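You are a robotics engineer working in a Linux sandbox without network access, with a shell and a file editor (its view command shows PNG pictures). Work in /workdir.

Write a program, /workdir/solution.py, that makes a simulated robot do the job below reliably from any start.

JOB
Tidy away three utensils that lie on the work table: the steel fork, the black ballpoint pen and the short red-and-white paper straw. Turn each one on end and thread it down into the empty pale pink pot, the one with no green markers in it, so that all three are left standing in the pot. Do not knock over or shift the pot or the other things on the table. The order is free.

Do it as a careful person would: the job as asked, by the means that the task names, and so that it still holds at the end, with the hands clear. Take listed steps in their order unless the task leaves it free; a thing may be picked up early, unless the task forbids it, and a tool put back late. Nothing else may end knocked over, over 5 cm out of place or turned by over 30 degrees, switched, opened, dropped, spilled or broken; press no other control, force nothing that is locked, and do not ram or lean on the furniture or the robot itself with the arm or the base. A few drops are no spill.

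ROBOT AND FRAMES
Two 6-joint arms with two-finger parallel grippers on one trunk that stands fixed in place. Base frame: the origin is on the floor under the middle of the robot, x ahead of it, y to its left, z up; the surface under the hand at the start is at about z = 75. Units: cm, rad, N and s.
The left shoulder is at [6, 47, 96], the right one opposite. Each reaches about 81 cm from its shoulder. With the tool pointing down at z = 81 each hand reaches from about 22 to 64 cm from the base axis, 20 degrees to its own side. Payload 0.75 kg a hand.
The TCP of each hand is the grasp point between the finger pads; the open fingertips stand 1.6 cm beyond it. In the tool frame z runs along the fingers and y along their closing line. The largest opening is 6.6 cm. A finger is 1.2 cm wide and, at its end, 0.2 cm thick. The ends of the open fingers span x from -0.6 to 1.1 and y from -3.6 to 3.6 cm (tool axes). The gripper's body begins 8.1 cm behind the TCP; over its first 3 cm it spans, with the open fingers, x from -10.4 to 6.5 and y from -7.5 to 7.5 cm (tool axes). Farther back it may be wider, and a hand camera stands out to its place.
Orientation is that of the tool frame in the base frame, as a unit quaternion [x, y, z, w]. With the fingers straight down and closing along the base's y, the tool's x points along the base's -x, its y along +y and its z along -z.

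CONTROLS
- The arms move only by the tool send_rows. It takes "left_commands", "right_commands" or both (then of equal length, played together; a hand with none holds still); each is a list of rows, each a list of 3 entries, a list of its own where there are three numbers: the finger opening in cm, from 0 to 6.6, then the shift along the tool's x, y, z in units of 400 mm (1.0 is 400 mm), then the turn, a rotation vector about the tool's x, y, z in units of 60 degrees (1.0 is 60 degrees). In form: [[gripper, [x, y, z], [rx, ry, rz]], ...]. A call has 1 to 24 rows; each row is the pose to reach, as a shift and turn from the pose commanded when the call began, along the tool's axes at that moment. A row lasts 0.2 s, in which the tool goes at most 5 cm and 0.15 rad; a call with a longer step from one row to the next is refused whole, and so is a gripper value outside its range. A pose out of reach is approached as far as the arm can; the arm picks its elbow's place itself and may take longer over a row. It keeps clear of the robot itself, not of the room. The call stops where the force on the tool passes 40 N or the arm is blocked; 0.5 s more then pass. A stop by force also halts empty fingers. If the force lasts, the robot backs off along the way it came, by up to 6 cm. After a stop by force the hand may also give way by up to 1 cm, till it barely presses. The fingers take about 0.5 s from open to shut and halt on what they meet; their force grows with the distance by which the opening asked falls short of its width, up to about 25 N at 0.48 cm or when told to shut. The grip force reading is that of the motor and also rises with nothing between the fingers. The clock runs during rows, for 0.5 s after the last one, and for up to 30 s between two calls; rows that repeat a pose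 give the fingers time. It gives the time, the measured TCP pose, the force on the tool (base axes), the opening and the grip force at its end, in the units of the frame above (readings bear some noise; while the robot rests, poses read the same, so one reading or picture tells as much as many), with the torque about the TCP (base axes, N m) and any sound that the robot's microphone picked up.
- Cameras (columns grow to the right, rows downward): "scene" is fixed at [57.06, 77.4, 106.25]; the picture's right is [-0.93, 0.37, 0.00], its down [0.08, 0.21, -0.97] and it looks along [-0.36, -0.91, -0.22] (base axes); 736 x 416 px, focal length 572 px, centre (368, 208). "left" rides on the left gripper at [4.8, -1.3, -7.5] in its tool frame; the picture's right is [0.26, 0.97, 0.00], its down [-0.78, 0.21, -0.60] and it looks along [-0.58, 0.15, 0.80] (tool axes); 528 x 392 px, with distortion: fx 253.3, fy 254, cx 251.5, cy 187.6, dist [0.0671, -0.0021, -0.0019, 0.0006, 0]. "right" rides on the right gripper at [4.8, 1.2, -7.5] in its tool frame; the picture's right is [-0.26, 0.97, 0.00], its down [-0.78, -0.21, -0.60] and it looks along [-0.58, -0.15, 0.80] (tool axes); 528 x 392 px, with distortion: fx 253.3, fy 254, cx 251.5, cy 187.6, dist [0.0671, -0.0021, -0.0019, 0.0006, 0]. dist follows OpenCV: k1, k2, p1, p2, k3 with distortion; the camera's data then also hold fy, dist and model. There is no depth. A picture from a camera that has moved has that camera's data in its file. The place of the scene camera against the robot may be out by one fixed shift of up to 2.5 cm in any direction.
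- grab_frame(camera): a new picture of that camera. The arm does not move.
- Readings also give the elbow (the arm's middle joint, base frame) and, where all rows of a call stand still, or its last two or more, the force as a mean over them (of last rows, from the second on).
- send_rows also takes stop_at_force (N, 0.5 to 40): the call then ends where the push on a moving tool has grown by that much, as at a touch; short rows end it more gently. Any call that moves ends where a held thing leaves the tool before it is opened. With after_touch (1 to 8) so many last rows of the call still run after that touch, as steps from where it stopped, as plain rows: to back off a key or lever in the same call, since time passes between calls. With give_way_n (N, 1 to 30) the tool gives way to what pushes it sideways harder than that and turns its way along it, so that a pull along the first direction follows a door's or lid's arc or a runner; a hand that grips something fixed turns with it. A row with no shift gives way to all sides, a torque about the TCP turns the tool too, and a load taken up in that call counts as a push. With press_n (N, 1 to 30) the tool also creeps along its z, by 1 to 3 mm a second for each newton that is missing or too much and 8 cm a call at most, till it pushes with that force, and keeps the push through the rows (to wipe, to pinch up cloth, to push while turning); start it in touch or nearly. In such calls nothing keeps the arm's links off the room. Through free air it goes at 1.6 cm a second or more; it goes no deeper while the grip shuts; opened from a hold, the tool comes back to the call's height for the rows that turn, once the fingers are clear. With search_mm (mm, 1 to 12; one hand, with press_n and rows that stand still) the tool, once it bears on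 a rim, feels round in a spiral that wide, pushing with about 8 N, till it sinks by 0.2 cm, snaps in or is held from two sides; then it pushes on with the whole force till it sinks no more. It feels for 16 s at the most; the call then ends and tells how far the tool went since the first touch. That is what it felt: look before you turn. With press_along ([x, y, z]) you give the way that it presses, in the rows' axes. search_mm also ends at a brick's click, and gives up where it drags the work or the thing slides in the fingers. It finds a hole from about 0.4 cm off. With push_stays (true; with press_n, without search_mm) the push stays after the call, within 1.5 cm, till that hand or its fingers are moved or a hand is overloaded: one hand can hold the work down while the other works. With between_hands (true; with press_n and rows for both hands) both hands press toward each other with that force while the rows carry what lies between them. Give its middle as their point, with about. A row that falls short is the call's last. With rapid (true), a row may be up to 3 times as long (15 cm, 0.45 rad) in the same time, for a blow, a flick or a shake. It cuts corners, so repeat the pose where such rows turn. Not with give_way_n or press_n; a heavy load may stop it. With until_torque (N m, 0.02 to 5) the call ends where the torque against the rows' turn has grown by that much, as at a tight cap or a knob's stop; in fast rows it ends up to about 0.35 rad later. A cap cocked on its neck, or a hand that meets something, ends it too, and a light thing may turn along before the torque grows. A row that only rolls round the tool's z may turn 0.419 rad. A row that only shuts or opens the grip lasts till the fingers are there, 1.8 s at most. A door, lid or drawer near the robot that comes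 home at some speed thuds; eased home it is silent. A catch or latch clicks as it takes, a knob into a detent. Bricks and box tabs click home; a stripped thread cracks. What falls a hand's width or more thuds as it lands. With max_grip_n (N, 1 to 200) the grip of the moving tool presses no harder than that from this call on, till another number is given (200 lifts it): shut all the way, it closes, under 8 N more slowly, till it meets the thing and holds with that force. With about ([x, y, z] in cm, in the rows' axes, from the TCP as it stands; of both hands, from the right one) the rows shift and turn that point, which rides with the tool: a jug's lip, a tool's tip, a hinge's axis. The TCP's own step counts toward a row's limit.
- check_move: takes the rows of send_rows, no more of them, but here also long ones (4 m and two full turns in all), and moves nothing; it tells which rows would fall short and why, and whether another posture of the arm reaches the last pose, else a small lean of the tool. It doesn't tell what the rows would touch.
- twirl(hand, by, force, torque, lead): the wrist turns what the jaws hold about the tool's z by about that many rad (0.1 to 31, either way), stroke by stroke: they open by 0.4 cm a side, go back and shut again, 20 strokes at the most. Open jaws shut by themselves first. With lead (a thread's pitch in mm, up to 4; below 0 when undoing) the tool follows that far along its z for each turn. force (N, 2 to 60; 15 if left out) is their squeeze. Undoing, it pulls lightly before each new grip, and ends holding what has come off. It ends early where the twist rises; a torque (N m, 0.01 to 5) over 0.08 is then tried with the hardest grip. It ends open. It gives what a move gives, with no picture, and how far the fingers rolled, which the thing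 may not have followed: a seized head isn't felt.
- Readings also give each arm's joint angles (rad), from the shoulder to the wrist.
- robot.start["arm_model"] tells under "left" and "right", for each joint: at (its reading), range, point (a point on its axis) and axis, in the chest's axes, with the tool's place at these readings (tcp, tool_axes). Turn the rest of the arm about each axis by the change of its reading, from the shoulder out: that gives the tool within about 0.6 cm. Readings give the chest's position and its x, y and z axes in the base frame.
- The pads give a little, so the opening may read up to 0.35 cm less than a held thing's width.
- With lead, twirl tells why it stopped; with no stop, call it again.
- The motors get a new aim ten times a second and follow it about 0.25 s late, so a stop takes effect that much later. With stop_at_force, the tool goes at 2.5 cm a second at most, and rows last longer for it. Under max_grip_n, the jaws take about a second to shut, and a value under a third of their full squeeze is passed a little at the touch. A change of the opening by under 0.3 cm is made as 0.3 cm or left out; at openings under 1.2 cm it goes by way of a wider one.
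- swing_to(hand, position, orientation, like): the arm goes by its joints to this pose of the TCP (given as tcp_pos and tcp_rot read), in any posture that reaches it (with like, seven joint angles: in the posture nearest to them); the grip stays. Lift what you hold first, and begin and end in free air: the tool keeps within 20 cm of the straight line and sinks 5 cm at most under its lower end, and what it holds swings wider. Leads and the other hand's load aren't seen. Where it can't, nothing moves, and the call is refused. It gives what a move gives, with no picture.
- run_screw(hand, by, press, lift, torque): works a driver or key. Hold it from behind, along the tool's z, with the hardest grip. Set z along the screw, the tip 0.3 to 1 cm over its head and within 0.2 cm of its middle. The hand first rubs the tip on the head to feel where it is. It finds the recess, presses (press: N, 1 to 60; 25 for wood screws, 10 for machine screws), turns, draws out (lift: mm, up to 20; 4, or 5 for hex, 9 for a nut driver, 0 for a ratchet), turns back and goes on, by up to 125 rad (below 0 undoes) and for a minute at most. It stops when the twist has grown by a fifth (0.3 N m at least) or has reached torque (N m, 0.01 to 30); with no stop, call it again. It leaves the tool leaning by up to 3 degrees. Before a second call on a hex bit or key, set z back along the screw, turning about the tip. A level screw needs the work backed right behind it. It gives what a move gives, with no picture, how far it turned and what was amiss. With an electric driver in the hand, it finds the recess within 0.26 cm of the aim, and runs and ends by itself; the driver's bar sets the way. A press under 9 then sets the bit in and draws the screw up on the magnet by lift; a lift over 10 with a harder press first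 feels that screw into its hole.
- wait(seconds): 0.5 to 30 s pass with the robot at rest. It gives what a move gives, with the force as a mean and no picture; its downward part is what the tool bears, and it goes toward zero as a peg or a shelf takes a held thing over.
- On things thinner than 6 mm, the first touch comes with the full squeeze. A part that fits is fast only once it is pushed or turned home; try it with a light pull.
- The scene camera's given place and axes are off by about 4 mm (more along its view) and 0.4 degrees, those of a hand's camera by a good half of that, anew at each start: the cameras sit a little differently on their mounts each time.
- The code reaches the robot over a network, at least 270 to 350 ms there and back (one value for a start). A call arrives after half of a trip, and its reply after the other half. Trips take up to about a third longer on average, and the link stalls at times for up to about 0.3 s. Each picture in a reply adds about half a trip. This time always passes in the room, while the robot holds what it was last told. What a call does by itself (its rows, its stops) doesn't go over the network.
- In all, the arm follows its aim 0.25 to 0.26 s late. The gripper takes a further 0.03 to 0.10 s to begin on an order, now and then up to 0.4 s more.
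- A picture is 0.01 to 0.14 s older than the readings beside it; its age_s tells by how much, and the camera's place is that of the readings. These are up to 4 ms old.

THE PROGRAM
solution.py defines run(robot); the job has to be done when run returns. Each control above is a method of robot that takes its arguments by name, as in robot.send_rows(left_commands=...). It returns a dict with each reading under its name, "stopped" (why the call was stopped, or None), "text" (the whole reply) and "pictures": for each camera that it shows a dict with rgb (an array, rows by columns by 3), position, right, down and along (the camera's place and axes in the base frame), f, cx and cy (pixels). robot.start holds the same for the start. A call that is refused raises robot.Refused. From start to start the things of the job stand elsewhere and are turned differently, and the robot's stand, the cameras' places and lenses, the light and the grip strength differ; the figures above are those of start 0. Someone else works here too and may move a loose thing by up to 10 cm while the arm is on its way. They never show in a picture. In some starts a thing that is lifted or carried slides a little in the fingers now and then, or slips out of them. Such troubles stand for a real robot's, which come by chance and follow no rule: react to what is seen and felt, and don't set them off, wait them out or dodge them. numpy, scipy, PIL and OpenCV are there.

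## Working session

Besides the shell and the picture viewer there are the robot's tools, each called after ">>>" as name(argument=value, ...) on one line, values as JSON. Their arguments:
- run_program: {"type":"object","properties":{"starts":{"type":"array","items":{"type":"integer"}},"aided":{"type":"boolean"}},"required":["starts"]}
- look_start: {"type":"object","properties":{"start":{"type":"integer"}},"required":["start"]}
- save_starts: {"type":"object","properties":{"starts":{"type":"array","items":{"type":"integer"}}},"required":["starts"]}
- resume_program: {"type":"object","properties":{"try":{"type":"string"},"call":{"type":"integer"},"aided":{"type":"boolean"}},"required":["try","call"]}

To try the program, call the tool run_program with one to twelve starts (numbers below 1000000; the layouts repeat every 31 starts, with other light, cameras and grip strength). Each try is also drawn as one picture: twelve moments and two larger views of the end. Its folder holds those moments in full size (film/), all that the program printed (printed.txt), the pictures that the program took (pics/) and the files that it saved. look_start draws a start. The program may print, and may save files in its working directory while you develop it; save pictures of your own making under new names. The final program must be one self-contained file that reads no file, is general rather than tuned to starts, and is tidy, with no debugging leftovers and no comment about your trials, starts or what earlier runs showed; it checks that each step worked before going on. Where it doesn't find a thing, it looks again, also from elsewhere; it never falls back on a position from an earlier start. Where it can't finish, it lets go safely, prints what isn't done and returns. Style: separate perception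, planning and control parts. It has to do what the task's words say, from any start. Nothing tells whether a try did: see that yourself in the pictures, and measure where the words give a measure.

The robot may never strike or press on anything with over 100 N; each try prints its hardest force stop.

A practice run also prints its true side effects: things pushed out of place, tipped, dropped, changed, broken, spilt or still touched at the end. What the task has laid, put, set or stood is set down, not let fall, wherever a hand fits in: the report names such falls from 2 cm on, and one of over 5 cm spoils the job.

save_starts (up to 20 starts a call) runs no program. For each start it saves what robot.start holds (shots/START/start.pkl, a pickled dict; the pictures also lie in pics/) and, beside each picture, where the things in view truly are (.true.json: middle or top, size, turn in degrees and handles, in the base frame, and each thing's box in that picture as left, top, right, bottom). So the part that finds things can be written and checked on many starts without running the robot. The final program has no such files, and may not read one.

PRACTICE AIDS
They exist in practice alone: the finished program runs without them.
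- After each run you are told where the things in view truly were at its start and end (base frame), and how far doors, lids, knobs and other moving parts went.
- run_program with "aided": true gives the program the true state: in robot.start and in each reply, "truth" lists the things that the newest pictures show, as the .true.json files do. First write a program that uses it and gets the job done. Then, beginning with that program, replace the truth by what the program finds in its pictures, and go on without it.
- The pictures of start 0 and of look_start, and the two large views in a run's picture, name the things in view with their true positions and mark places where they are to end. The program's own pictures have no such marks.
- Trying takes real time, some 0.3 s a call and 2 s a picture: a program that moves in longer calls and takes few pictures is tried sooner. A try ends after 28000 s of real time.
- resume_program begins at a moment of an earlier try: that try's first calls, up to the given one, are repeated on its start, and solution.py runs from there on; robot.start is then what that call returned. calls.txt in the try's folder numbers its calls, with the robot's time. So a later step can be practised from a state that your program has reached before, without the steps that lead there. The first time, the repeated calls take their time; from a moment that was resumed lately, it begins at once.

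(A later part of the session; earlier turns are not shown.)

View /workdir/runs/023_start94/film.png

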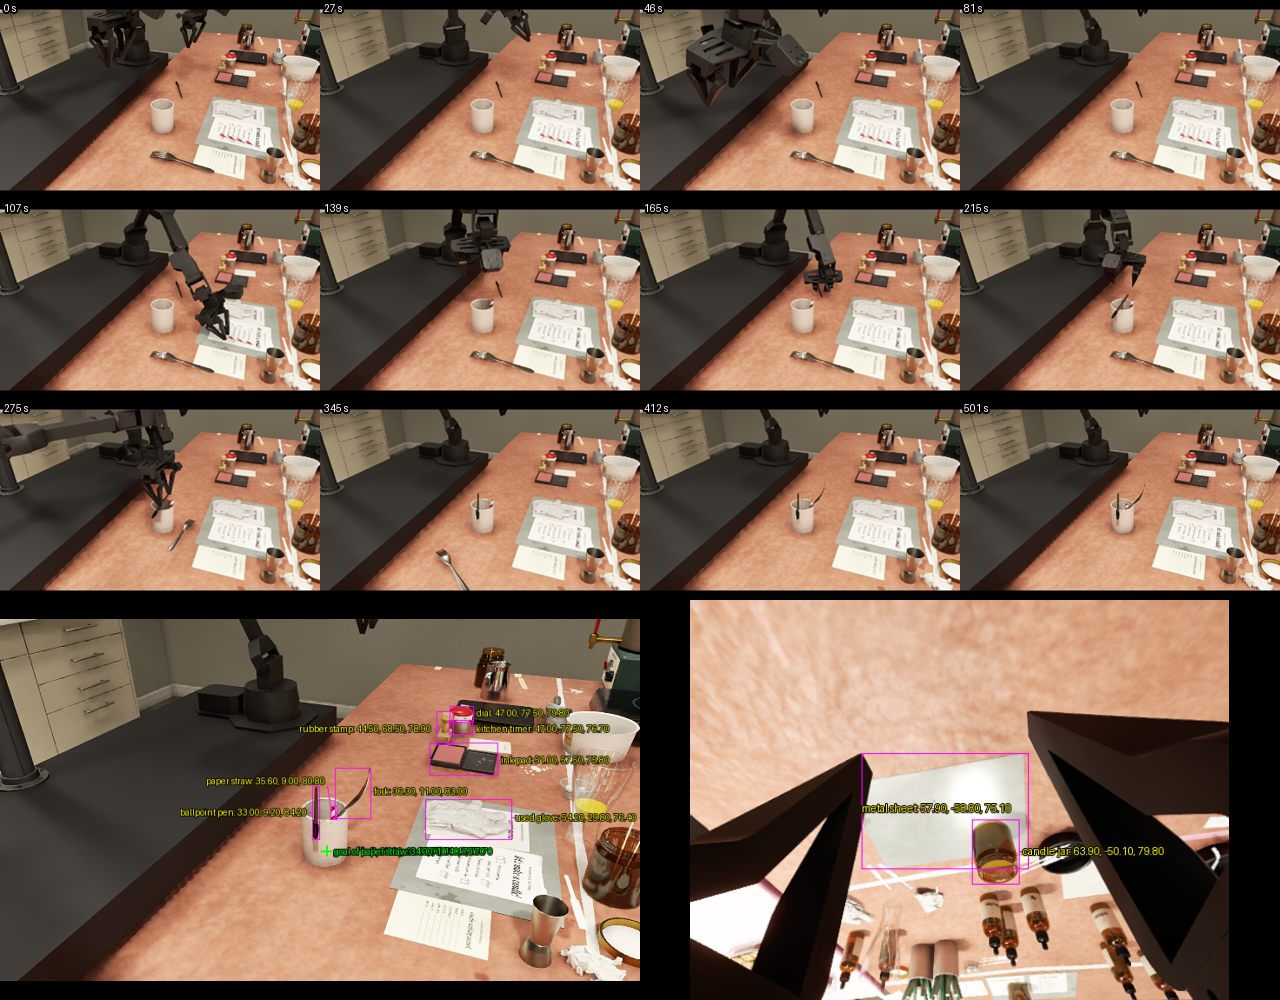

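```bash
cd /workdir && wc -l src/*.py && cat build.sh && cat src/a_head.py src/b_map.py
```

```text
  292 src/a_head.py
  310 src/b_map.py
  268 src/c_find.py
  342 src/d_plan.py
  186 src/e_control.py
  313 src/f_job.py
 1711 total
#!/bin/sh
cd /workdir; cat src/a_head.py src/b_map.py src/c_find.py src/d_plan.py src/e_control.py src/f_job.py $* > solution.py; python -c "import solution"; rm -f notes.txt; wc -l solution.py
"""Stand the paper straw, the ballpoint pen and the fork in the empty pot.

Parts: geometry, perception (table map, finders), planning (clearance, grasps,
insertions, routes), control (hands) and the job that ties them together.
Lengths are in cm, angles in rad and places in the base frame unless said otherwise.
"""
import functools
import itertools
import math
from dataclasses import dataclass, field, replace

import cv2
import numpy as np
from scipy.optimize import least_squares
from scipy.spatial.transform import Rotation

SIDES = ("left", "right")
TABLE_Z = 75.0
SURFACE_Z = TABLE_Z + 0.1       # between the bare table and the cards on it
CLUTTER_Z = TABLE_Z + 3.4       # top of the low things that lie about
TALL_Z = TABLE_Z + 12           # and of the cups and bottles within reach
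UP = np.array([0.0, 0.0, 1.0])
rad = math.radians

POT_RADIUS = 3.75
POT_BORE = 3.25
POT_RIM_Z = TABLE_Z + 8.8
POT_FLOOR_Z = TABLE_Z + 0.7

PLINTH_FRONT_X = 18.2
PLINTH_BOTTOM_Z = 77.0
PLINTH_TOP_Z = 83.3
COLUMNS = ((0, 0, 4), (4, 47, 9), (4, -47, 9))    # x, y and radius of the pole and the arms' bases

OPEN = 6.6
FINGERTIP = np.array([0.85, 0.0, 1.6])    # tool frame: the tip's corner on the camera's side


@dataclass(frozen=True, eq=False)
class Kind:
    """A utensil's measures and the way it rests. Its foot is the end that goes into the pot.

    Kinds of one name are equal: they are the same utensil, resting on another side.
    """
    name: str
    profile: tuple          # (distance from the foot, half width, curl away from its axis)
    rest: tuple             # height of the axis at the foot, and its slope
    hold: float             # from the foot to the grip
    gaps: tuple             # finger gaps that mean it is held, by its edges or its faces
    squeeze: float          # N
    opening: float          # finger gap for the approach
    stiffness: float        # reluctance to let the closing fingers turn it
    curl: tuple = (0, 0)    # the way it curls: to its left, and up

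    def __eq__(self, other):
        return isinstance(other, Kind) and self.name == other.name

    def __hash__(self):
        return hash(self.name)

    @property
    def length(self):
        return self.profile[-1][0]

    @property
    def radius(self):
        """Half the width of the part that enters the pot."""
        return max(half for at, half, _ in self.profile if at < POT_RIM_Z - POT_FLOOR_Z)

    @property
    def reversible(self):
        return not any(self.curl)

    @property
    def on_edge(self):
        return self.curl[0] != 0

    @property
    def release(self):
        """Finger gap for letting go."""
        return round(2 * self.half_width(self.hold) + 1.85, 1)

    def half_width(self, at):
        return np.interp(at, *np.array(self.profile).T[:2])

    def bow(self, at):
        return self.curl[0] * np.interp(at, *np.array(self.profile).T[::2])

    def rise(self, at):
        return self.rest[0] + self.rest[1] * at + self.curl[1] * np.interp(at, *np.array(self.profile).T[::2])


STRAW = Kind("straw", ((0, 0.35, 0), (10.2, 0.35, 0)),
             rest=(0.35, 0), hold=8.6, gaps=(0.3, 1.1), squeeze=8, opening=3.0, stiffness=1.0)
PEN = Kind("pen", ((0, 0.1, 0), (1.3, 0.4, 0), (12.5, 0.4, 0), (12.8, 0.46, 0), (15.5, 0.33, 0)),
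           rest=(0.42, 0), hold=9.2, gaps=(0.3, 1.3), squeeze=200, opening=3.0, stiffness=1.5)
FORK = Kind("fork", ((0, 0.3, 0), (0.7, 0.6, 0), (1.7, 0.77, 0), (5, 0.55, 0), (8, 0.38, 0), (10, 0.33, 0),
                     (11, 0.65, 0), (12, 1.15, 0.04), (13, 1.3, 0.06), (15, 1.3, 0.2), (16.5, 1.17, 0.62),
                     (18.2, 1.0, 1.41)),
            rest=(0.15, 0.083), hold=9.0, gaps=(0.02, 2.9), squeeze=200, opening=4.0, stiffness=5.0, curl=(0, -1))
FALLEN_FORKS = (replace(FORK, rest=(0.1, 0), hold=16.3, opening=4.8, curl=(0, 1)),    # only the tines are off the table
                replace(FORK, rest=(0.7, 0.043), opening=4.8, curl=(1, 0)),
                replace(FORK, rest=(0.7, 0.043), opening=4.8, curl=(-1, 0)))
STRIPE_PITCH = 2.75         # of the straw's red helix


# ============================================================================
# Geometry
# ============================================================================

def unit(v):
    v = np.asarray(v, float)
    return v / np.linalg.norm(v)


def heading(angle):
    return np.array([math.cos(angle), math.sin(angle), 0.0])


def azimuth(v):
    return math.atan2(v[1], v[0])


def wrap(angle):
    return (angle + math.pi) % (2 * math.pi) - math.pi


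def rot(vector):
    return cv2.Rodrigues(np.array(vector, float))[0]


def rotvec(matrix):
    return Rotation.from_matrix(matrix).as_rotvec()


def rot_x(a):
    c, s = math.cos(a), math.sin(a)
    return np.array([[1, 0, 0], [0, c, -s], [0, s, c]])


def rot_y(a):
    c, s = math.cos(a), math.sin(a)
    return np.array([[c, 0, s], [0, 1, 0], [-s, 0, c]])


def rot_z(a):
    c, s = math.cos(a), math.sin(a)
    return np.array([[c, -s, 0], [s, c, 0], [0, 0, 1]])


def tool_axes(facing, lean, roll=0.0):
    """Fingers down, the camera looking toward `facing`; `lean` tips the fingers that way."""
    return rot_z(facing) @ rot_x(roll) @ rot_y(-lean) @ np.diag([-1.0, 1.0, -1.0])


def lowest_tip(axes):
    """The lower corner of the fingertips, in the tool frame, for a tool that is turned so."""
    return FINGERTIP * [axes[2, 0] < 0, 1, 1]


@dataclass
class Pose:
    p: np.ndarray
    R: np.ndarray

    def apply(self, points):
        return np.asarray(points, float) @ self.R.T + self.p

    def local(self, points):
        return (np.asarray(points, float) - self.p) @ self.R

    def then(self, other):
        return Pose(self.apply(other.p), self.R @ other.R)

    def inverse(self):
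        return Pose(-self.p @ self.R, self.R.T)

    def shifted(self, by):
        return Pose(self.p + by, self.R)

    def toward(self, other, share):
        turn = rotvec(self.R.T @ other.R)
        return Pose(self.p + share * (other.p - self.p), self.R @ rot(share * turn))

    def apart(self, other):
        """Distance and angle to another pose."""
        cosine = (np.sum(self.R * other.R) - 1) / 2
        return np.linalg.norm(other.p - self.p), math.acos(min(1.0, max(-1.0, cosine)))


@dataclass
class Rod:
    """A utensil's place, in the base frame or, when held, in the tool frame."""
    kind: Kind
    foot: np.ndarray
    head: np.ndarray

    @classmethod
    def lying(cls, kind, middle, angle):
        """On the table, its head toward that azimuth."""
        middle = np.array([middle[0], middle[1], SURFACE_Z + kind.rise(0)])
        return cls(kind, middle - heading(angle) * kind.length / 2, middle + heading(angle) * kind.length / 2)

    @property
    def middle(self):
        return (self.foot + self.head) / 2

    @property
    def footward(self):
        return unit(self.foot - self.head)

    def points(self, count=12):
        return np.linspace(self.foot, self.head, count)

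    def on_table(self):
        """Laid flat below where it is."""
        return Rod.lying(self.kind, self.middle, azimuth(self.head - self.foot))

    def reversed(self):
        return Rod(self.kind, self.head, self.foot)

    def shifted(self, by):
        return Rod(self.kind, self.foot + by, self.head + by)

    def carried_by(self, pose):
        return Rod(self.kind, pose.apply(self.foot), pose.apply(self.head))

    def distance(self, points):
        """From points to its axis."""
        span = self.head - self.foot
        share = np.clip((points - self.foot) @ span / (span @ span), 0, 1)
        return np.linalg.norm(points - self.foot - share[..., None] * span, axis=-1)


class Kinematics:
    """Closed-form model of one arm, elbow up. Joint vectors have six entries."""

    LINK_TO_TOOL = np.array([[0.0, 0, 1], [0, 1, 0], [-1, 0, 0]])
    JOINTS = [0, 1, 3, 4, 5, 6]

    def __init__(self, start, side):
        model = start["arm_model"][side]
        points = np.array(model["point"])
        at = np.array(model["at"])[self.JOINTS]
        self.low, self.high = np.array(model["range"])[self.JOINTS].T
        self.low[4] = 0.15          # a straighter wrist could turn over
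        self.sense = model["axis"][0][2]
        self.shoulder = points[1] + start["chest position"]
        upper, fore = points[3] - points[1], points[5] - points[3]
        self.upper, self.fore = np.linalg.norm(upper), np.linalg.norm(fore)
        self.hand = np.linalg.norm(model["tcp"] - points[5])
        out = heading(self.sense * at[0])
        self.upper_zero = math.atan2(upper @ out, upper[2]) - at[1]
        self.fore_zero = math.atan2(-fore[2], fore @ out) - at[1] - at[2]

    def links(self, q):
        """Elbow, wrist and tool pose."""
        waist = rot_z(self.sense * q[0])
        rise, dip = q[1] + self.upper_zero, q[1] + q[2] + self.fore_zero
        elbow = self.shoulder + waist @ [math.sin(rise), 0, math.cos(rise)] * self.upper
        wrist = elbow + waist @ [math.cos(dip), 0, -math.sin(dip)] * self.fore
        axes = (waist @ rot_y(dip) @ rot_x(self.sense * q[3]) @ rot_y(q[4])
                @ rot_x(self.sense * q[5]) @ self.LINK_TO_TOOL)
        return elbow, wrist, Pose(wrist + self.hand * axes[:, 2], axes)

    def pose(self, q):
        return self.links(q)[2]

    def stretch(self, pose):
        """How far the wrist is short of the arm's full reach."""
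        wrist = pose.p - self.hand * pose.R[:, 2] - self.shoulder
        return self.upper + self.fore - np.linalg.norm(wrist)

    def joints(self, pose):
        """Joint angles for a pose, limits aside; beyond reach, those of the stretched arm."""
        wrist = pose.p - self.hand * pose.R[:, 2] - self.shoulder
        waist, out = azimuth(wrist), math.hypot(wrist[0], wrist[1])
        span = np.linalg.norm(wrist)
        cosine = (self.upper ** 2 + span ** 2 - self.fore ** 2) / (2 * self.upper * span)
        rise = math.atan2(out, wrist[2]) - math.acos(min(1.0, cosine))
        dip = math.atan2(self.upper * math.cos(rise) - wrist[2], out - self.upper * math.sin(rise))
        rest = (rot_z(waist) @ rot_y(dip)).T @ pose.R @ self.LINK_TO_TOOL.T
        shoulder = rise - self.upper_zero
        return np.array([self.sense * waist, shoulder, dip - self.fore_zero - shoulder,
                         self.sense * math.atan2(rest[1, 0], -rest[2, 0]),
                         math.acos(min(1.0, max(-1.0, rest[0, 0]))),
                         self.sense * math.atan2(rest[0, 1], rest[0, 2])])

    def slack(self, q):
        """Least distance of the joints from their limits and from a straight elbow."""
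        return min((q - self.low).min(), (self.high - q).min(), q[2] - 0.42)


# ============================================================================
# Perception: pictures, and the table map that calibrates arms and cameras
# ============================================================================

def finger_hulls(gap):
    """Convex pieces that cover the two fingers, in the tool frame."""
    blade = ([(x, y, 1.6) for x in (0.0, 0.85) for y in (0.0, 0.2)]
             + [(x, y, -4.2) for x in (-2.1, 2.0) for y in (0.55, 2.6)])
    bulge = [(1.1 + 1.35 * math.cos(a), y, -4.75 + 1.35 * math.sin(a))
             for a in np.radians([-60, -20, 20, 60, 100]) for y in (0.7, 3.0)]
    root = [(x, y, z) for x, z in ((2.3, -4.2), (-2.1, -4.2), (1.8, -7.0), (-2.7, -7.0))
            for y in (0.6, 2.8)]
    return [(np.array(piece) + [0, gap / 2, 0]) * [1, sign, 1]
            for piece in (blade, bulge, root) for sign in (1, -1)]


def tones(rgb):
    """Logarithmic lightness, warmth (red over blue) and crimson (red and blue over green)."""
    red, green, blue = np.moveaxis(np.log(rgb + 8), -1, 0)
    return np.stack([(red + green + blue) / 3, red - blue, red + blue - 2 * green], axis=-1)


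class Grid:
    """A level raster: column numbers grow with x, row numbers with y."""

    def __init__(self, low, high, cell):
        self.cell = cell
        self.origin = np.array(low[:2], float)
        self.size = tuple(max(1, int(round((high[k] - low[k]) / cell))) for k in (0, 1))

    @classmethod
    def around(cls, centre, reach, cell):
        centre = np.asarray(centre[:2], float)
        return cls(centre - reach, centre + reach, cell)

    def places(self, cells):
        return self.origin + self.cell * np.asarray(cells, float)

    def cells(self, places):
        return (np.asarray(places, float)[..., :2] - self.origin) / self.cell

    def lookup(self, raster, places):
        cells = np.clip(np.rint(self.cells(places)).astype(int), 0, np.subtract(self.size, 1))
        return raster[cells[:, 1], cells[:, 0]]

    def mesh(self):
        return np.meshgrid(*(np.float32(self.origin[k] + self.cell * np.arange(self.size[k]))
                             for k in (0, 1)))


class View:
    """One undistorted picture of a hand camera, with the camera's best known pose."""

    def __init__(self, picture, side, gap):
        self.side, self.gap = side, gap
        self.K = np.array([[picture["f"], 0, picture["cx"]],
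                           [0, picture.get("fy", picture["f"]), picture["cy"]], [0, 0, 1]])
        raw = np.ascontiguousarray(picture["rgb"], np.uint8)
        dist = np.array(picture.get("dist", np.zeros(5)), float)
        self.rgb = cv2.undistort(raw, self.K, dist)
        self.frame = cv2.undistort(np.full(raw.shape[:2], 255, np.uint8), self.K, dist) == 255
        axes = np.array([picture["right"], picture["down"], picture["along"]], float).T
        self.reported = Pose(np.array(picture["position"], float), Rotation.from_matrix(axes).as_matrix())
        self.camera = self.reported
        self.tool = None            # true pose of the tool
        self.q = None               # joint readings
        self.clear = None           # pixels that the fingers do not cover
        self.nudge = np.zeros(6)    # what the arm's calibration leaves unexplained

    @property
    def tones(self):
        return tones(cv2.GaussianBlur(np.float32(self.rgb), (0, 0), 0.6))

    def mask_fingers(self, mount, margin=7):
        covered = np.uint8(~self.frame)
        for hull in finger_hulls(self.gap):
            points = mount.local(hull)
            points[:, 2] = np.maximum(points[:, 2], 0.3)
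            pixels = (points / points[:, 2:]) @ self.K.T
            cv2.fillConvexPoly(covered, cv2.convexHull(np.int32(pixels[:, :2])), 1)
        grown = cv2.dilate(covered, cv2.getStructuringElement(cv2.MORPH_ELLIPSE, (2 * margin + 1,) * 2))
        self.clear = np.uint8(grown == 0)

    def pixels(self, points):
        local = self.camera.local(points)
        depth = np.maximum(local[..., 2:], 1e-3)
        return (local / depth)[..., :2] @ self.K[:2, :2].T + self.K[:2, 2]

    def sees(self, points):
        """Which points are in the picture and covered by neither the fingers nor the plinth."""
        x, z, eye = points[..., 0], points[..., 2], self.camera.p
        exposed = (x > PLINTH_FRONT_X) | ((PLINTH_FRONT_X - x) * (eye[2] - z) < (PLINTH_BOTTOM_Z - z) * (eye[0] - x))
        pixels = np.rint(np.clip(self.pixels(points), -1, 9999)).astype(int)
        rows, columns = self.clear.shape
        u, v = pixels[..., 0], pixels[..., 1]
        inside = (u >= 0) & (u < columns) & (v >= 0) & (v < rows)
        return exposed & inside & (self.clear[v.clip(0, rows - 1), u.clip(0, columns - 1)] > 0)

    def sample(self, image, points):
        """Values of an image of this view at a table of 3-D points; NaN where they are hidden."""
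        pixels = np.float32(np.clip(self.pixels(points), -10, 9999))
        values = np.float32(cv2.remap(image, pixels[..., 0], pixels[..., 1], cv2.INTER_LINEAR))
        values[~self.sees(points)] = np.nan
        return values

    def homography(self, z=TABLE_Z, camera=None):
        """From (x, y) on a level plane to pixels."""
        camera = camera or self.camera
        return self.K @ np.c_[camera.R[0], camera.R[1], (z * UP - camera.p) @ camera.R]

    def rectify(self, image, grid, z=TABLE_Z, slant=1.6):
        """The image as seen from straight above on a level plane, and where that is valid."""
        to_plane = np.array([[grid.cell, 0, grid.origin[0]], [0, grid.cell, grid.origin[1]], [0, 0, 1]])
        warp = self.homography(z) @ to_plane
        eye, along = self.camera.p, self.camera.R[:, 2]
        height = eye[2] - z
        shrink = grid.cell * self.K[0, 0] / max(height, 1.0)
        if shrink > 1.2:
            image = cv2.GaussianBlur(image, (0, 0), 0.4 * shrink)
        flat = cv2.warpPerspective(image, warp, grid.size, flags=cv2.INTER_LINEAR | cv2.WARP_INVERSE_MAP)
        valid = cv2.warpPerspective(self.clear, warp, grid.size,
                                    flags=cv2.INTER_NEAREST | cv2.WARP_INVERSE_MAP) > 0
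        x, y = grid.mesh()
        x, y = x - eye[0], y - eye[1]
        valid &= (x * x + y * y < (slant * height) ** 2) & (x * along[0] + y * along[1] > height * along[2])
        return flat, valid


def transfer(homography, points):
    mapped = np.c_[points, np.ones(len(points))] @ homography.T
    return mapped[:, :2] / mapped[:, 2:]


def masked_blur(image, weight, sigma):
    total = cv2.GaussianBlur(weight, (0, 0), sigma) + 1e-4
    if image.ndim == 3:
        weight, total = weight[..., None], total[..., None]
    return cv2.GaussianBlur(image * weight, (0, 0), sigma) / total


def texture(view, grid):
    """Band-passed, contrast-normalised top view of the table, and where it is valid."""
    grey = np.log(np.float32(view.rgb).mean(axis=2) + 10)
    flat, valid = view.rectify(grey, grid)
    weight = np.float32(valid & (grid.mesh()[0] > PLINTH_FRONT_X + 1))
    band = masked_blur(flat, weight, 0.8) - masked_blur(flat, weight, 4)
    return band / np.sqrt(masked_blur(band * band, weight, 4) + 1e-5) * weight, weight


def peak_offset(before, peak, after):
    return 0.5 * (before - after) / (before - 2 * peak + after - 1e-9)


def match_views(first, second, grid, search, most=90):
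    """Pixel pairs at which two views show the same spot of the table, or None."""
    half, reach = 12, int(math.ceil(search / grid.cell))
    (a, a_ok), (b, b_ok) = texture(first, grid), texture(second, grid)
    window = (2 * half + 1,) * 2
    shared = cv2.blur(a_ok, window) * cv2.blur(b_ok, window) > 0.85
    step = max(7, int(math.sqrt(shared.sum() / most)))
    pad = half + reach
    a, b = np.pad(a, pad), np.pad(b, pad)
    pairs = []
    for row, column in np.argwhere(shared[::step, ::step]) * step:
        patch = a[row + reach:row + reach + window[0], column + reach:column + reach + window[0]]
        scores = cv2.matchTemplate(b[row:row + 2 * pad + 1, column:column + 2 * pad + 1],
                                   patch, cv2.TM_CCOEFF_NORMED)
        _, best, _, (i, j) = cv2.minMaxLoc(scores)
        if best > 0.5 and 0 < min(i, j) and max(i, j) < 2 * reach:
            pairs.append((column, row, column + i - reach + peak_offset(*scores[j, i - 1:i + 2]),
                          row + j - reach + peak_offset(*scores[j - 1:j + 2, i])))
    if len(pairs) < 12:
        return None
    pairs = np.array(pairs, float)
    found, inliers = cv2.findHomography(pairs[:, :2], pairs[:, 2:], cv2.RANSAC, 1.0)
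    if found is None or inliers.sum() < max(12, 0.35 * len(pairs)):
        return None
    pairs = pairs[inliers.ravel() > 0]
    return (transfer(first.homography(), grid.places(pairs[:, :2])),
            transfer(second.homography(), grid.places(pairs[:, 2:])))


class TableMap:
    """Ties the hand cameras' pictures together by the table's texture.

    The adjustment yields, for each arm, the offsets of its joint readings, the shift of
    its base and the seat of its camera, and with them the true pose of tool and camera.
    """

    ARM_PRIOR = np.r_[0.03, 0.01, 0.01, 0.06, 0.06, 0.07, [0.4] * 3, [0.18] * 3, [0.004] * 3]
    VIEW_PRIOR = np.r_[[0.06] * 3, [0.0025] * 3]
    AREA = Grid((PLINTH_FRONT_X, -80), (100, 80), 1.0)

    def __init__(self, start, arms):
        self.arms = arms
        self.errors = {side: np.zeros(len(self.ARM_PRIOR)) for side in SIDES}
        self.mounts = {}
        for side in SIDES:
            model = start["arm_model"][side]
            tool = arms[side].pose(np.array(model["at"])[Kinematics.JOINTS])
            self.mounts[side] = tool.inverse().then(View(start["pictures"][side], side, OPEN).reported)
        self.views, self.links = [], {}

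    def true_pose(self, side, readings, errors=None):
        errors = self.errors[side] if errors is None else errors
        return self.arms[side].pose(readings + errors[:6]).shifted(errors[6:9])

    def readings(self, side, pose):
        """Joint readings at which the tool truly has this pose."""
        errors = self.errors[side]
        return self.arms[side].joints(pose.shifted(-errors[6:9])) - errors[:6]

    def mount(self, side, errors=None):
        errors = self.errors[side] if errors is None else errors
        return Pose(self.mounts[side].p + errors[9:12], rot(errors[12:]) @ self.mounts[side].R)

    def _poses(self, view, errors, nudge):
        tool = self.true_pose(view.side, view.q, errors)
        tool = Pose(tool.p + nudge[:3], rot(nudge[3:]) @ tool.R)
        return tool, tool.then(self.mount(view.side, errors))

    def _place(self, view):
        view.tool, view.camera = self._poses(view, self.errors[view.side], view.nudge)

    def view(self, picture, side, gap):
        """A view posed by the calibration as it stands."""
        view = View(picture, side, gap)
        view.q = self.arms[side].joints(view.reported.then(self.mounts[side].inverse()))
        view.mask_fingers(self.mount(side))
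        self._place(view)
        return view

    def add(self, view, search=0.9):
        """Take a view into the map; tells whether it could be tied to earlier ones."""
        self.views.append(view)
        tied = self._link(len(self.views) - 1, search)
        if tied:
            self._adjust()
        return tied

    def rebuild(self):
        """Match all views anew, now that their poses are roughly right."""
        self.links = {}
        for index in range(1, len(self.views)):
            self._link(index, 0.9)
        self._adjust()

    def _link(self, index, search, partners=3):
        view = self.views[index]
        blank = np.zeros(view.clear.shape, np.uint8)
        seen = [other.rectify(blank, self.AREA)[1] for other in self.views[:index + 1]]
        overlaps = [seen[index] & other for other in seen[:index]]
        tied = 0
        for other in np.argsort([-overlap.sum() for overlap in overlaps])[:partners + 2]:
            cells = np.argwhere(overlaps[other])[:, ::-1]
            if len(cells) < 50 or tied == partners:
                break
            grid = Grid(self.AREA.places(cells.min(axis=0)) - search,
                        self.AREA.places(cells.max(axis=0)) + search, 0.15 if search < 2 else 0.22)
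            pairs = match_views(view, self.views[other], grid, search)
            if pairs is not None:
                self.links[index, other] = pairs
                tied += 1
        return tied > 0

    def _adjust(self, rounds=4):
        """Robust Gauss-Newton over both arms' errors and every view's nudge."""
        size = len(self.ARM_PRIOR)
        prior = np.r_[np.tile(self.ARM_PRIOR, 2), np.tile(self.VIEW_PRIOR, len(self.views))]
        for _ in range(rounds):
            state = np.concatenate([self.errors[side] for side in SIDES] + [v.nudge for v in self.views])
            normal, gradient = np.diag(prior ** -2.0), state / prior ** 2
            planes = [self._plane_slopes(view) for view in self.views]
            columns = [np.r_[size * SIDES.index(view.side) + np.arange(size), 2 * size + 6 * k + np.arange(6)]
                       for k, view in enumerate(self.views)]
            for (i, j), (at_i, at_j) in self.links.items():
                for source, target, origin, goal in ((i, j, at_i, at_j), (j, i, at_j, at_i)):
                    misfit, slopes = self._transfer_misfit(planes[source], planes[target], origin, goal)
                    weight = 0.5 / (1 + misfit ** 2)
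                    both = np.r_[columns[source], columns[target]]
                    np.add.at(normal, np.ix_(both, both), slopes.T @ (slopes * weight[:, None]))
                    np.add.at(gradient, both, slopes.T @ (misfit * weight))
            state = state - np.linalg.solve(normal, gradient)
            self.errors = {side: state[size * k:size * (k + 1)] for k, side in enumerate(SIDES)}
            for view, nudge in zip(self.views, state[2 * size:].reshape(-1, 6)):
                view.nudge = nudge
                self._place(view)

    def _plane_slopes(self, view, step=1e-5):
        """The view's table homography and its derivatives by the arm's errors and the nudge."""
        state = np.r_[self.errors[view.side], view.nudge]
        plane = view.homography()
        moved = [view.homography(camera=self._poses(view, x[:-6], x[-6:])[1])
                 for x in state + step * np.eye(len(state))]
        return plane, (np.array(moved) - plane) / step

    @staticmethod
    def _transfer_misfit(source, target, origin, goal):
        inverse = np.linalg.inv(source[0])
        across = target[0] @ inverse
        changes = np.concatenate([-across @ source[1] @ inverse, target[1] @ inverse])
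        points = np.c_[origin, np.ones(len(origin))]
        mapped = points @ across.T
        pixels = mapped[:, :2] / mapped[:, 2:]
        moved = np.einsum("kab,nb->nak", changes, points)
        slopes = (moved[:, :2] - pixels[..., None] * moved[:, 2:]) / mapped[:, 2:, None]
        return (pixels - goal).ravel(), slopes.reshape(-1, len(changes))
```

```bash
cd /workdir && cat src/c_find.py
```

```text
# ============================================================================
# Perception: finding things
# ============================================================================

LIGHT, WARMTH, CRIMSON = range(3)
EDGE_IN, EDGE_OUT = 0.22, 0.34      # how far inside and outside an outline its tones are compared
WORKSPACE = ((PLINTH_FRONT_X - 4, -62), (74, 62))
SEARCH_STEPS = np.array(list(itertools.product(np.linspace(-1.5, 1.5, 7), *[np.linspace(-0.5, 0.5, 7)] * 2)))
LIKELY, SURE = 0.35, 0.62           # fits that are worth a closer look, and that settle it


def ramp(value, start, end):
    return np.clip((value - start) / (end - start), 0, 1)


def mean_seen(values, credit=0.0):
    """Mean along the last axis; a hidden value (NaN) counts as that share of the mean of the others."""
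    hidden = np.isnan(values).mean(axis=-1)
    return np.nan_to_num(values).mean(axis=-1) * (1 + credit * hidden / np.maximum(1 - hidden, 0.4))


def top_view(views, grid, z):
    """Median of the views' tones as seen from above on a level plane; NaN where none sees it."""
    layers = []
    for view in views:
        flat, valid = view.rectify(view.tones, grid, z)
        layers.append(np.where(valid[..., None], flat, np.nan))
    layers = np.sort(layers, axis=0)
    count = np.isfinite(layers).sum(axis=0, keepdims=True)
    return sum(np.take_along_axis(layers, k, axis=0)[0] for k in (np.maximum(count - 1, 0) // 2, count // 2)) / 2


def find_clutter(views):
    """Two masks over TableMap.AREA, thin things aside: where there is no bare table, and
    where something dark stands that may be tall."""
    top = top_view(views, TableMap.AREA, TABLE_Z + 0.5)
    step = top - np.median(top[top[..., WARMTH] > np.nanmedian(top[..., WARMTH]) - 0.1], axis=0)
    bare = ((step > (-0.9, -0.22, -0.2)) & (step < (0.6, 0.4, 0.3))).all(axis=-1)
    block = np.ones((3, 3), np.uint8)
    covered = cv2.dilate(cv2.morphologyEx(np.uint8(~bare), cv2.MORPH_OPEN, block), block)
    cross = cv2.getStructuringElement(cv2.MORPH_CROSS, (3, 3))
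    dark, black = (cv2.morphologyEx(np.uint8(step[..., LIGHT] < level), cv2.MORPH_OPEN, cross)
                   for level in (-0.28, -0.8))
    patches = cv2.connectedComponents(dark)[1]
    shade_or_floor = np.isin(patches, patches[:, :2])
    off_plinth = TableMap.AREA.mesh()[0] > PLINTH_FRONT_X + 5
    return covered > 0, np.where(shade_or_floor, (black > 0) & off_plinth, dark > 0)


# ---- utensils ----

def edge_evidence(kind, inner, outer):
    """How much the tones on either side of an edge speak for the outline of that utensil."""
    step = inner - outer
    if kind is STRAW:
        return 2 * ramp(step[..., CRIMSON], 0.12, 0.5)      # only half of its length is red
    table_or_paper = np.maximum(ramp(outer[..., WARMTH], 0.3, 0.45), ramp(outer[..., LIGHT], 4.5, 4.8))
    greyer = ramp(-step[..., WARMTH], 0.05, 0.25)
    if kind is PEN:
        darker = ramp(-step[..., LIGHT], 0.1, 0.55) * ramp(inner[..., LIGHT], 4.9, 4.5)
        return np.maximum(darker, 0.5 * greyer) * table_or_paper
    if kind.on_edge:                                        # it mirrors the table
        return np.maximum(ramp(-step[..., LIGHT], 0.04, 0.22), ramp(step[..., WARMTH], 0.04, 0.18)) * table_or_paper
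    shaded = ramp(np.abs(step[..., LIGHT]), 0.06, 0.26)
    return np.maximum(greyer, 0.8 * shaded) * ramp(inner[..., WARMTH], 0.8, 0.6) * table_or_paper


def outline_evidence(kind, view, feet, heads, start=0.0, lying=True):
    """Edge evidence by side, place and station, from `start` to the head, for many places of a utensil."""
    at = np.linspace(start + 0.2, kind.length - 0.2, 36)
    axis = (heads - feet)[:, None] / kind.length
    offsets = (kind.rise(at) - kind.rise(0))[:, None] * UP + kind.bow(at)[:, None] * np.cross(UP, axis)
    centres = feet[:, None] + at[:, None] * axis + lying * offsets
    across = np.cross(axis, UP if lying and kind.curl[1] else centres - view.camera.p)
    across /= np.linalg.norm(across, axis=-1, keepdims=True)
    half = kind.half_width(at)[:, None]
    if lying and kind.on_edge:
        half = half * np.hypot(across[..., 2:], 0.5)        # its shadow widens it
    return np.array([edge_evidence(kind, view.sample(view.tones, centres + np.maximum(half - EDGE_IN, 0) * way),
                                   view.sample(view.tones, centres + (half + EDGE_OUT) * way))
                     for way in (across, -across)])


def outline_fit(kind, view, feet, heads, **options):
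    """How well each place fits a view: both edges have to show, in each third of the length."""
    sides = mean_seen(outline_evidence(kind, view, feet, heads, **options).reshape(2, len(feet), 3, -1), 0.85)
    return np.mean(np.sqrt(0.7 * sides.min(axis=0) + 0.3 * sides.max(axis=0)), axis=-1) ** 2


def displaced(rod, steps):
    """Feet and heads of a lying rod after steps (along it, foot sideways, head sideways)."""
    along = -rod.footward
    left = np.cross(UP, along)
    return (rod.foot + steps[:, :1] * along + steps[:, 1:2] * left,
            rod.head + steps[:, :1] * along + steps[:, 2:] * left)


def overrun(kind, view, feet, heads):
    """How much the outline seems to go on beyond the ends of each lying place."""
    beyond = np.array([0.3, 0.6, 1.0, 1.6, 2.4])[:, None]
    axis = (heads - feet)[:, None] / kind.length
    across = np.cross(UP, axis) * (2 * kind.radius + 0.2)
    total = 0
    for centres in (feet[:, None] - beyond * axis, heads[:, None] + beyond * axis):
        inner, *outers = (view.sample(view.tones, centres + way * across) for way in (0, 1, -1))
        total = total + mean_seen(np.minimum(*(edge_evidence(kind, inner, outer) for outer in outers))) / 2
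    return total


def rough_places(kind, top, grid, count=8):
    """The likeliest (middle, azimuth of the head) of a utensil in a top view."""
    along, lateral = 0.6, (EDGE_IN + EDGE_OUT) / 3
    at = np.arange(0.3, kind.length, along)
    share, stride = (0.5, 7) if kind.on_edge else (1, 3)        # on edge, it merges with its shadow
    rows = np.rint((share * kind.half_width(at) - EDGE_IN).clip(0) / lateral).astype(int)
    kernel = np.zeros((2 * rows.max() + 1, len(at)), np.float32)
    kernel[rows.max() + rows, np.arange(len(at))] = 1 / len(at)
    reach = grid.cell * np.hypot(*grid.size) / 2
    centre = grid.places(np.array(grid.size) / 2)
    lattice = np.stack(np.meshgrid(np.arange(-reach, reach, along), np.arange(-reach, reach, lateral)), axis=-1)
    found = []
    for angle in np.radians(np.arange(0, 180, 3)):
        places = centre + lattice @ rot_z(angle)[:2, :2].T
        cells = np.float32(grid.cells(places))
        turned = cv2.remap(top, cells[..., 0], cells[..., 1], cv2.INTER_LINEAR, borderValue=(np.nan,) * 3)
        edges = [np.nan_to_num(edge_evidence(kind, turned, np.roll(turned, shift, axis=0)))
                 for shift in (-stride, stride)]
        for way in (1, -1):
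            scores = np.minimum(cv2.filter2D(edges[0], -1, kernel[:, ::way]),
                                cv2.filter2D(edges[1], -1, kernel[::-1, ::way]))
            for _ in range(2):
                _, score, _, (column, row) = cv2.minMaxLoc(scores)
                found.append((score, places[row, column], angle + (way < 0) * math.pi))
                scores[max(row - 15, 0):row + 15, max(column - 15, 0):column + 15] = 0
    chosen = []
    for score, middle, angle in sorted(found, key=lambda entry: -entry[0]):
        if score > 0.2 and all(np.linalg.norm(middle - other) > 4 or abs(wrap(angle - turn)) > 0.5
                               for other, turn in chosen):
            chosen.append((middle, angle))
    return chosen[:count]


def refine_lying(rod, views):
    """The best-fitting place near a rough one, as (fit, rod)."""
    kind, line = rod.kind, rod.points()
    views = sorted(views, key=lambda view: -view.sees(line).mean() ** 4 / np.linalg.norm(view.camera.p - rod.middle))
    views = [view for view in views[:2] if view.sees(line).mean() > 0.9] or views[:1]
    for scale in (1.0, 0.45, 0.2):
        feet, heads = displaced(rod, scale * SEARCH_STEPS)
        fits = np.mean([outline_fit(kind, view, feet, heads) * (1 - 0.6 * overrun(kind, view, feet, heads))
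                        for view in views], axis=0)
        weights = np.exp((fits - fits.max()) / 0.01)
        foot, head = (np.average(ends, axis=0, weights=weights) for ends in (feet, heads))
        rod = Rod.lying(kind, (foot + head) / 2, azimuth(head - foot))
    if kind is STRAW:
        rod = rod.shifted(stripe_centre(views[0], rod) * rod.footward)
    return fits.max() * (0.87 if kind.on_edge else 1), rod       # a plain dark line proves less


def stripe_centre(view, rod, step=0.05):
    """How far footward of the rod's middle that of the straw is, from where its stripes are cut off."""
    at = np.arange(-STRAW.length / 2 - 1.5, STRAW.length / 2 + 1.5, step)
    crimson = view.sample(view.tones, (rod.middle + at[:, None] * rod.footward)[None])[0, :, CRIMSON]
    if not np.isfinite(crimson).all():
        return 0.0
    red = ramp(crimson, *np.percentile(crimson, [30, 85]) + [0, 1e-3])
    wave = np.exp(2j * math.pi * at / STRIPE_PITCH)
    stripes = (wave * np.conj(red @ wave)).real > 0
    gain = np.convolve(stripes * (2 * red - 1), np.ones(round(STRAW.length / step)), "valid")
    best = np.flatnonzero(gain > gain.max() - 1.0)
    return (best.mean() - (len(gain) - 1) / 2) * step


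def find_lying(kind, views, near=None):
    """Sightings (fit, rod) of a utensil on the table, anywhere or close to a point; the best first."""
    grid = Grid(*WORKSPACE, 0.2) if near is None else Grid.around(near, 11 + kind.length / 2, 0.15)
    top = top_view(views, grid, SURFACE_Z + kind.rise(kind.length / 2))
    if kind.on_edge:
        top[grid.mesh()[0] < PLINTH_FRONT_X + 3] = np.nan       # the plinth's edge looks much like it
    sightings = [refine_lying(Rod.lying(kind, *place), views) for place in rough_places(kind, top, grid)]
    return sorted((entry for entry in sightings if entry[0] > LIKELY), key=lambda entry: -entry[0])


def presence(rod, view):
    """How well the part of a lying rod's place that a view shows still holds it."""
    fits = []
    for way in [rod, rod.reversed()][:1 + rod.kind.reversible]:
        feet, heads = displaced(way, SEARCH_STEPS * [0.5, 1.2, 1.2])
        thirds = outline_evidence(rod.kind, view, feet, heads).reshape(2, len(feet), 3, -1)
        thirds = np.concatenate(thirds, axis=-1)
        worst = np.where(np.isnan(thirds).mean(axis=-1) < 0.6, mean_seen(thirds, 1.0), 1.0).min(axis=-1)
        whole = mean_seen(thirds.reshape(len(feet), -1), 1.0)
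        fits.append(np.minimum(worst, whole) - overrun(rod.kind, view, feet, heads))
    return np.max(fits)


def stances(kind):
    """Feet and heads, from the middle of the rim, of a utensil that leans on that or stands upright."""
    def floor(spacing):
        return np.array([(x, y, POT_FLOOR_Z - POT_RIM_Z) for x, y in itertools.product(
            np.arange(-3, 3.1, spacing), repeat=2) if math.hypot(x, y) < POT_BORE - 0.6])

    spots = floor(0.5)
    rests = [(POT_BORE - 0.4) * heading(angle) for angle in np.radians(np.arange(0, 360, 3))]
    spots, rests = np.repeat(spots, len(rests), axis=0), np.tile(rests, (len(spots), 1))
    axes = (rests - spots) / np.linalg.norm(rests - spots, axis=1, keepdims=True)
    leaning = np.sum(axes * rests, axis=1) > 0.7
    feet, heads = spots[leaning], (spots + kind.length * axes)[leaning]
    if kind is STRAW:
        feet, heads = np.vstack([feet, floor(0.2)]), np.vstack([heads, floor(0.2) + kind.length * UP])
    return feet, heads


def find_standing(kind, sights):
    """The best sighting (fit, rod) of a utensil in the pot, from pairs of a view and the pot's place in it."""
    feet, heads = stances(kind)
    start = 3.0 if kind is STRAW else 10.0
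    fits, weights = [], []
    for view, pot in sights:
        rays = pot + heads - view.camera.p
        broadside = np.linalg.norm(np.cross(heads - feet, rays), axis=1) / np.linalg.norm(rays, axis=1) / kind.length
        weights.append(ramp(broadside, 0.1, 0.35))
        fits.append(weights[-1] * outline_fit(kind, view, pot + feet, pot + heads, start=start, lying=False))
    best = np.argmax(np.sum(fits, axis=0) / np.maximum(np.sum(weights, axis=0), 1))
    return np.max(fits), Rod(kind, feet[best], heads[best]).shifted(sights[-1][1])


# ---- the pot ----

def rim_fit(view, grid):
    """For each cell, how much the view shows the pot's pale rim centred there."""
    margin = math.ceil(4.3 / grid.cell)
    wide = Grid(grid.places((-margin, -margin)), grid.places(np.add(grid.size, margin)), grid.cell)
    flat, valid = view.rectify(view.tones, wide, POT_RIM_Z, slant=2.0)
    pale = np.where(valid, flat[..., LIGHT] - 0.4 * flat[..., WARMTH], np.nan)
    middle = (POT_RADIUS + POT_BORE) / 2
    votes = []
    for angle in np.linspace(0, 2 * math.pi, 32, endpoint=False):
        inner, rim, outer = (cv2.getRectSubPix(pale, grid.size, tuple(
            (np.array(wide.size) - 1) / 2 + radius * heading(angle)[:2] / grid.cell))
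            for radius in (middle - 0.55, middle, middle + 0.55))
        votes.append(np.sqrt(ramp(rim - inner, 0.02, 0.25) * (0.2 + 0.8 * ramp(rim - outer, 0.0, 0.25))))
    return mean_seen(np.stack(votes, axis=-1), 0.5)


def green_share(view, centre):
    """Share of green in and over a pot's mouth."""
    flat, valid = view.rectify(view.tones, Grid.around(centre, 5, 0.2), POT_RIM_Z, slant=2.0)
    return np.mean(valid & (flat[..., CRIMSON] < -0.7) & (flat[..., WARMTH] < 0.2))


def find_pot(views, near=None):
    """Sightings (fit, middle of the rim) of a pot without green markers; the best first."""
    grid = Grid(*WORKSPACE, 0.25) if near is None else Grid.around(near, 12, 0.2)
    fits = np.array([rim_fit(view, grid) for view in views])
    sightings = []
    for _ in range(3):
        index, row, column = np.unravel_index(fits.argmax(), fits.shape)
        fits[:, max(row - 12, 0):row + 12, max(column - 12, 0):column + 12] = 0
        fine = Grid.around(grid.places((column, row)), 0.5, 0.06)
        close = rim_fit(views[index], fine)
        weights = np.exp((close - close.max()) / 0.03)
        centre = np.array([np.average(axis, weights=weights) for axis in fine.mesh()] + [POT_RIM_Z])
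        if close.max() > LIKELY and green_share(views[index], centre) < 0.01:
            sightings.append((close.max(), centre))
    return sorted(sightings, key=lambda entry: -entry[0])
```

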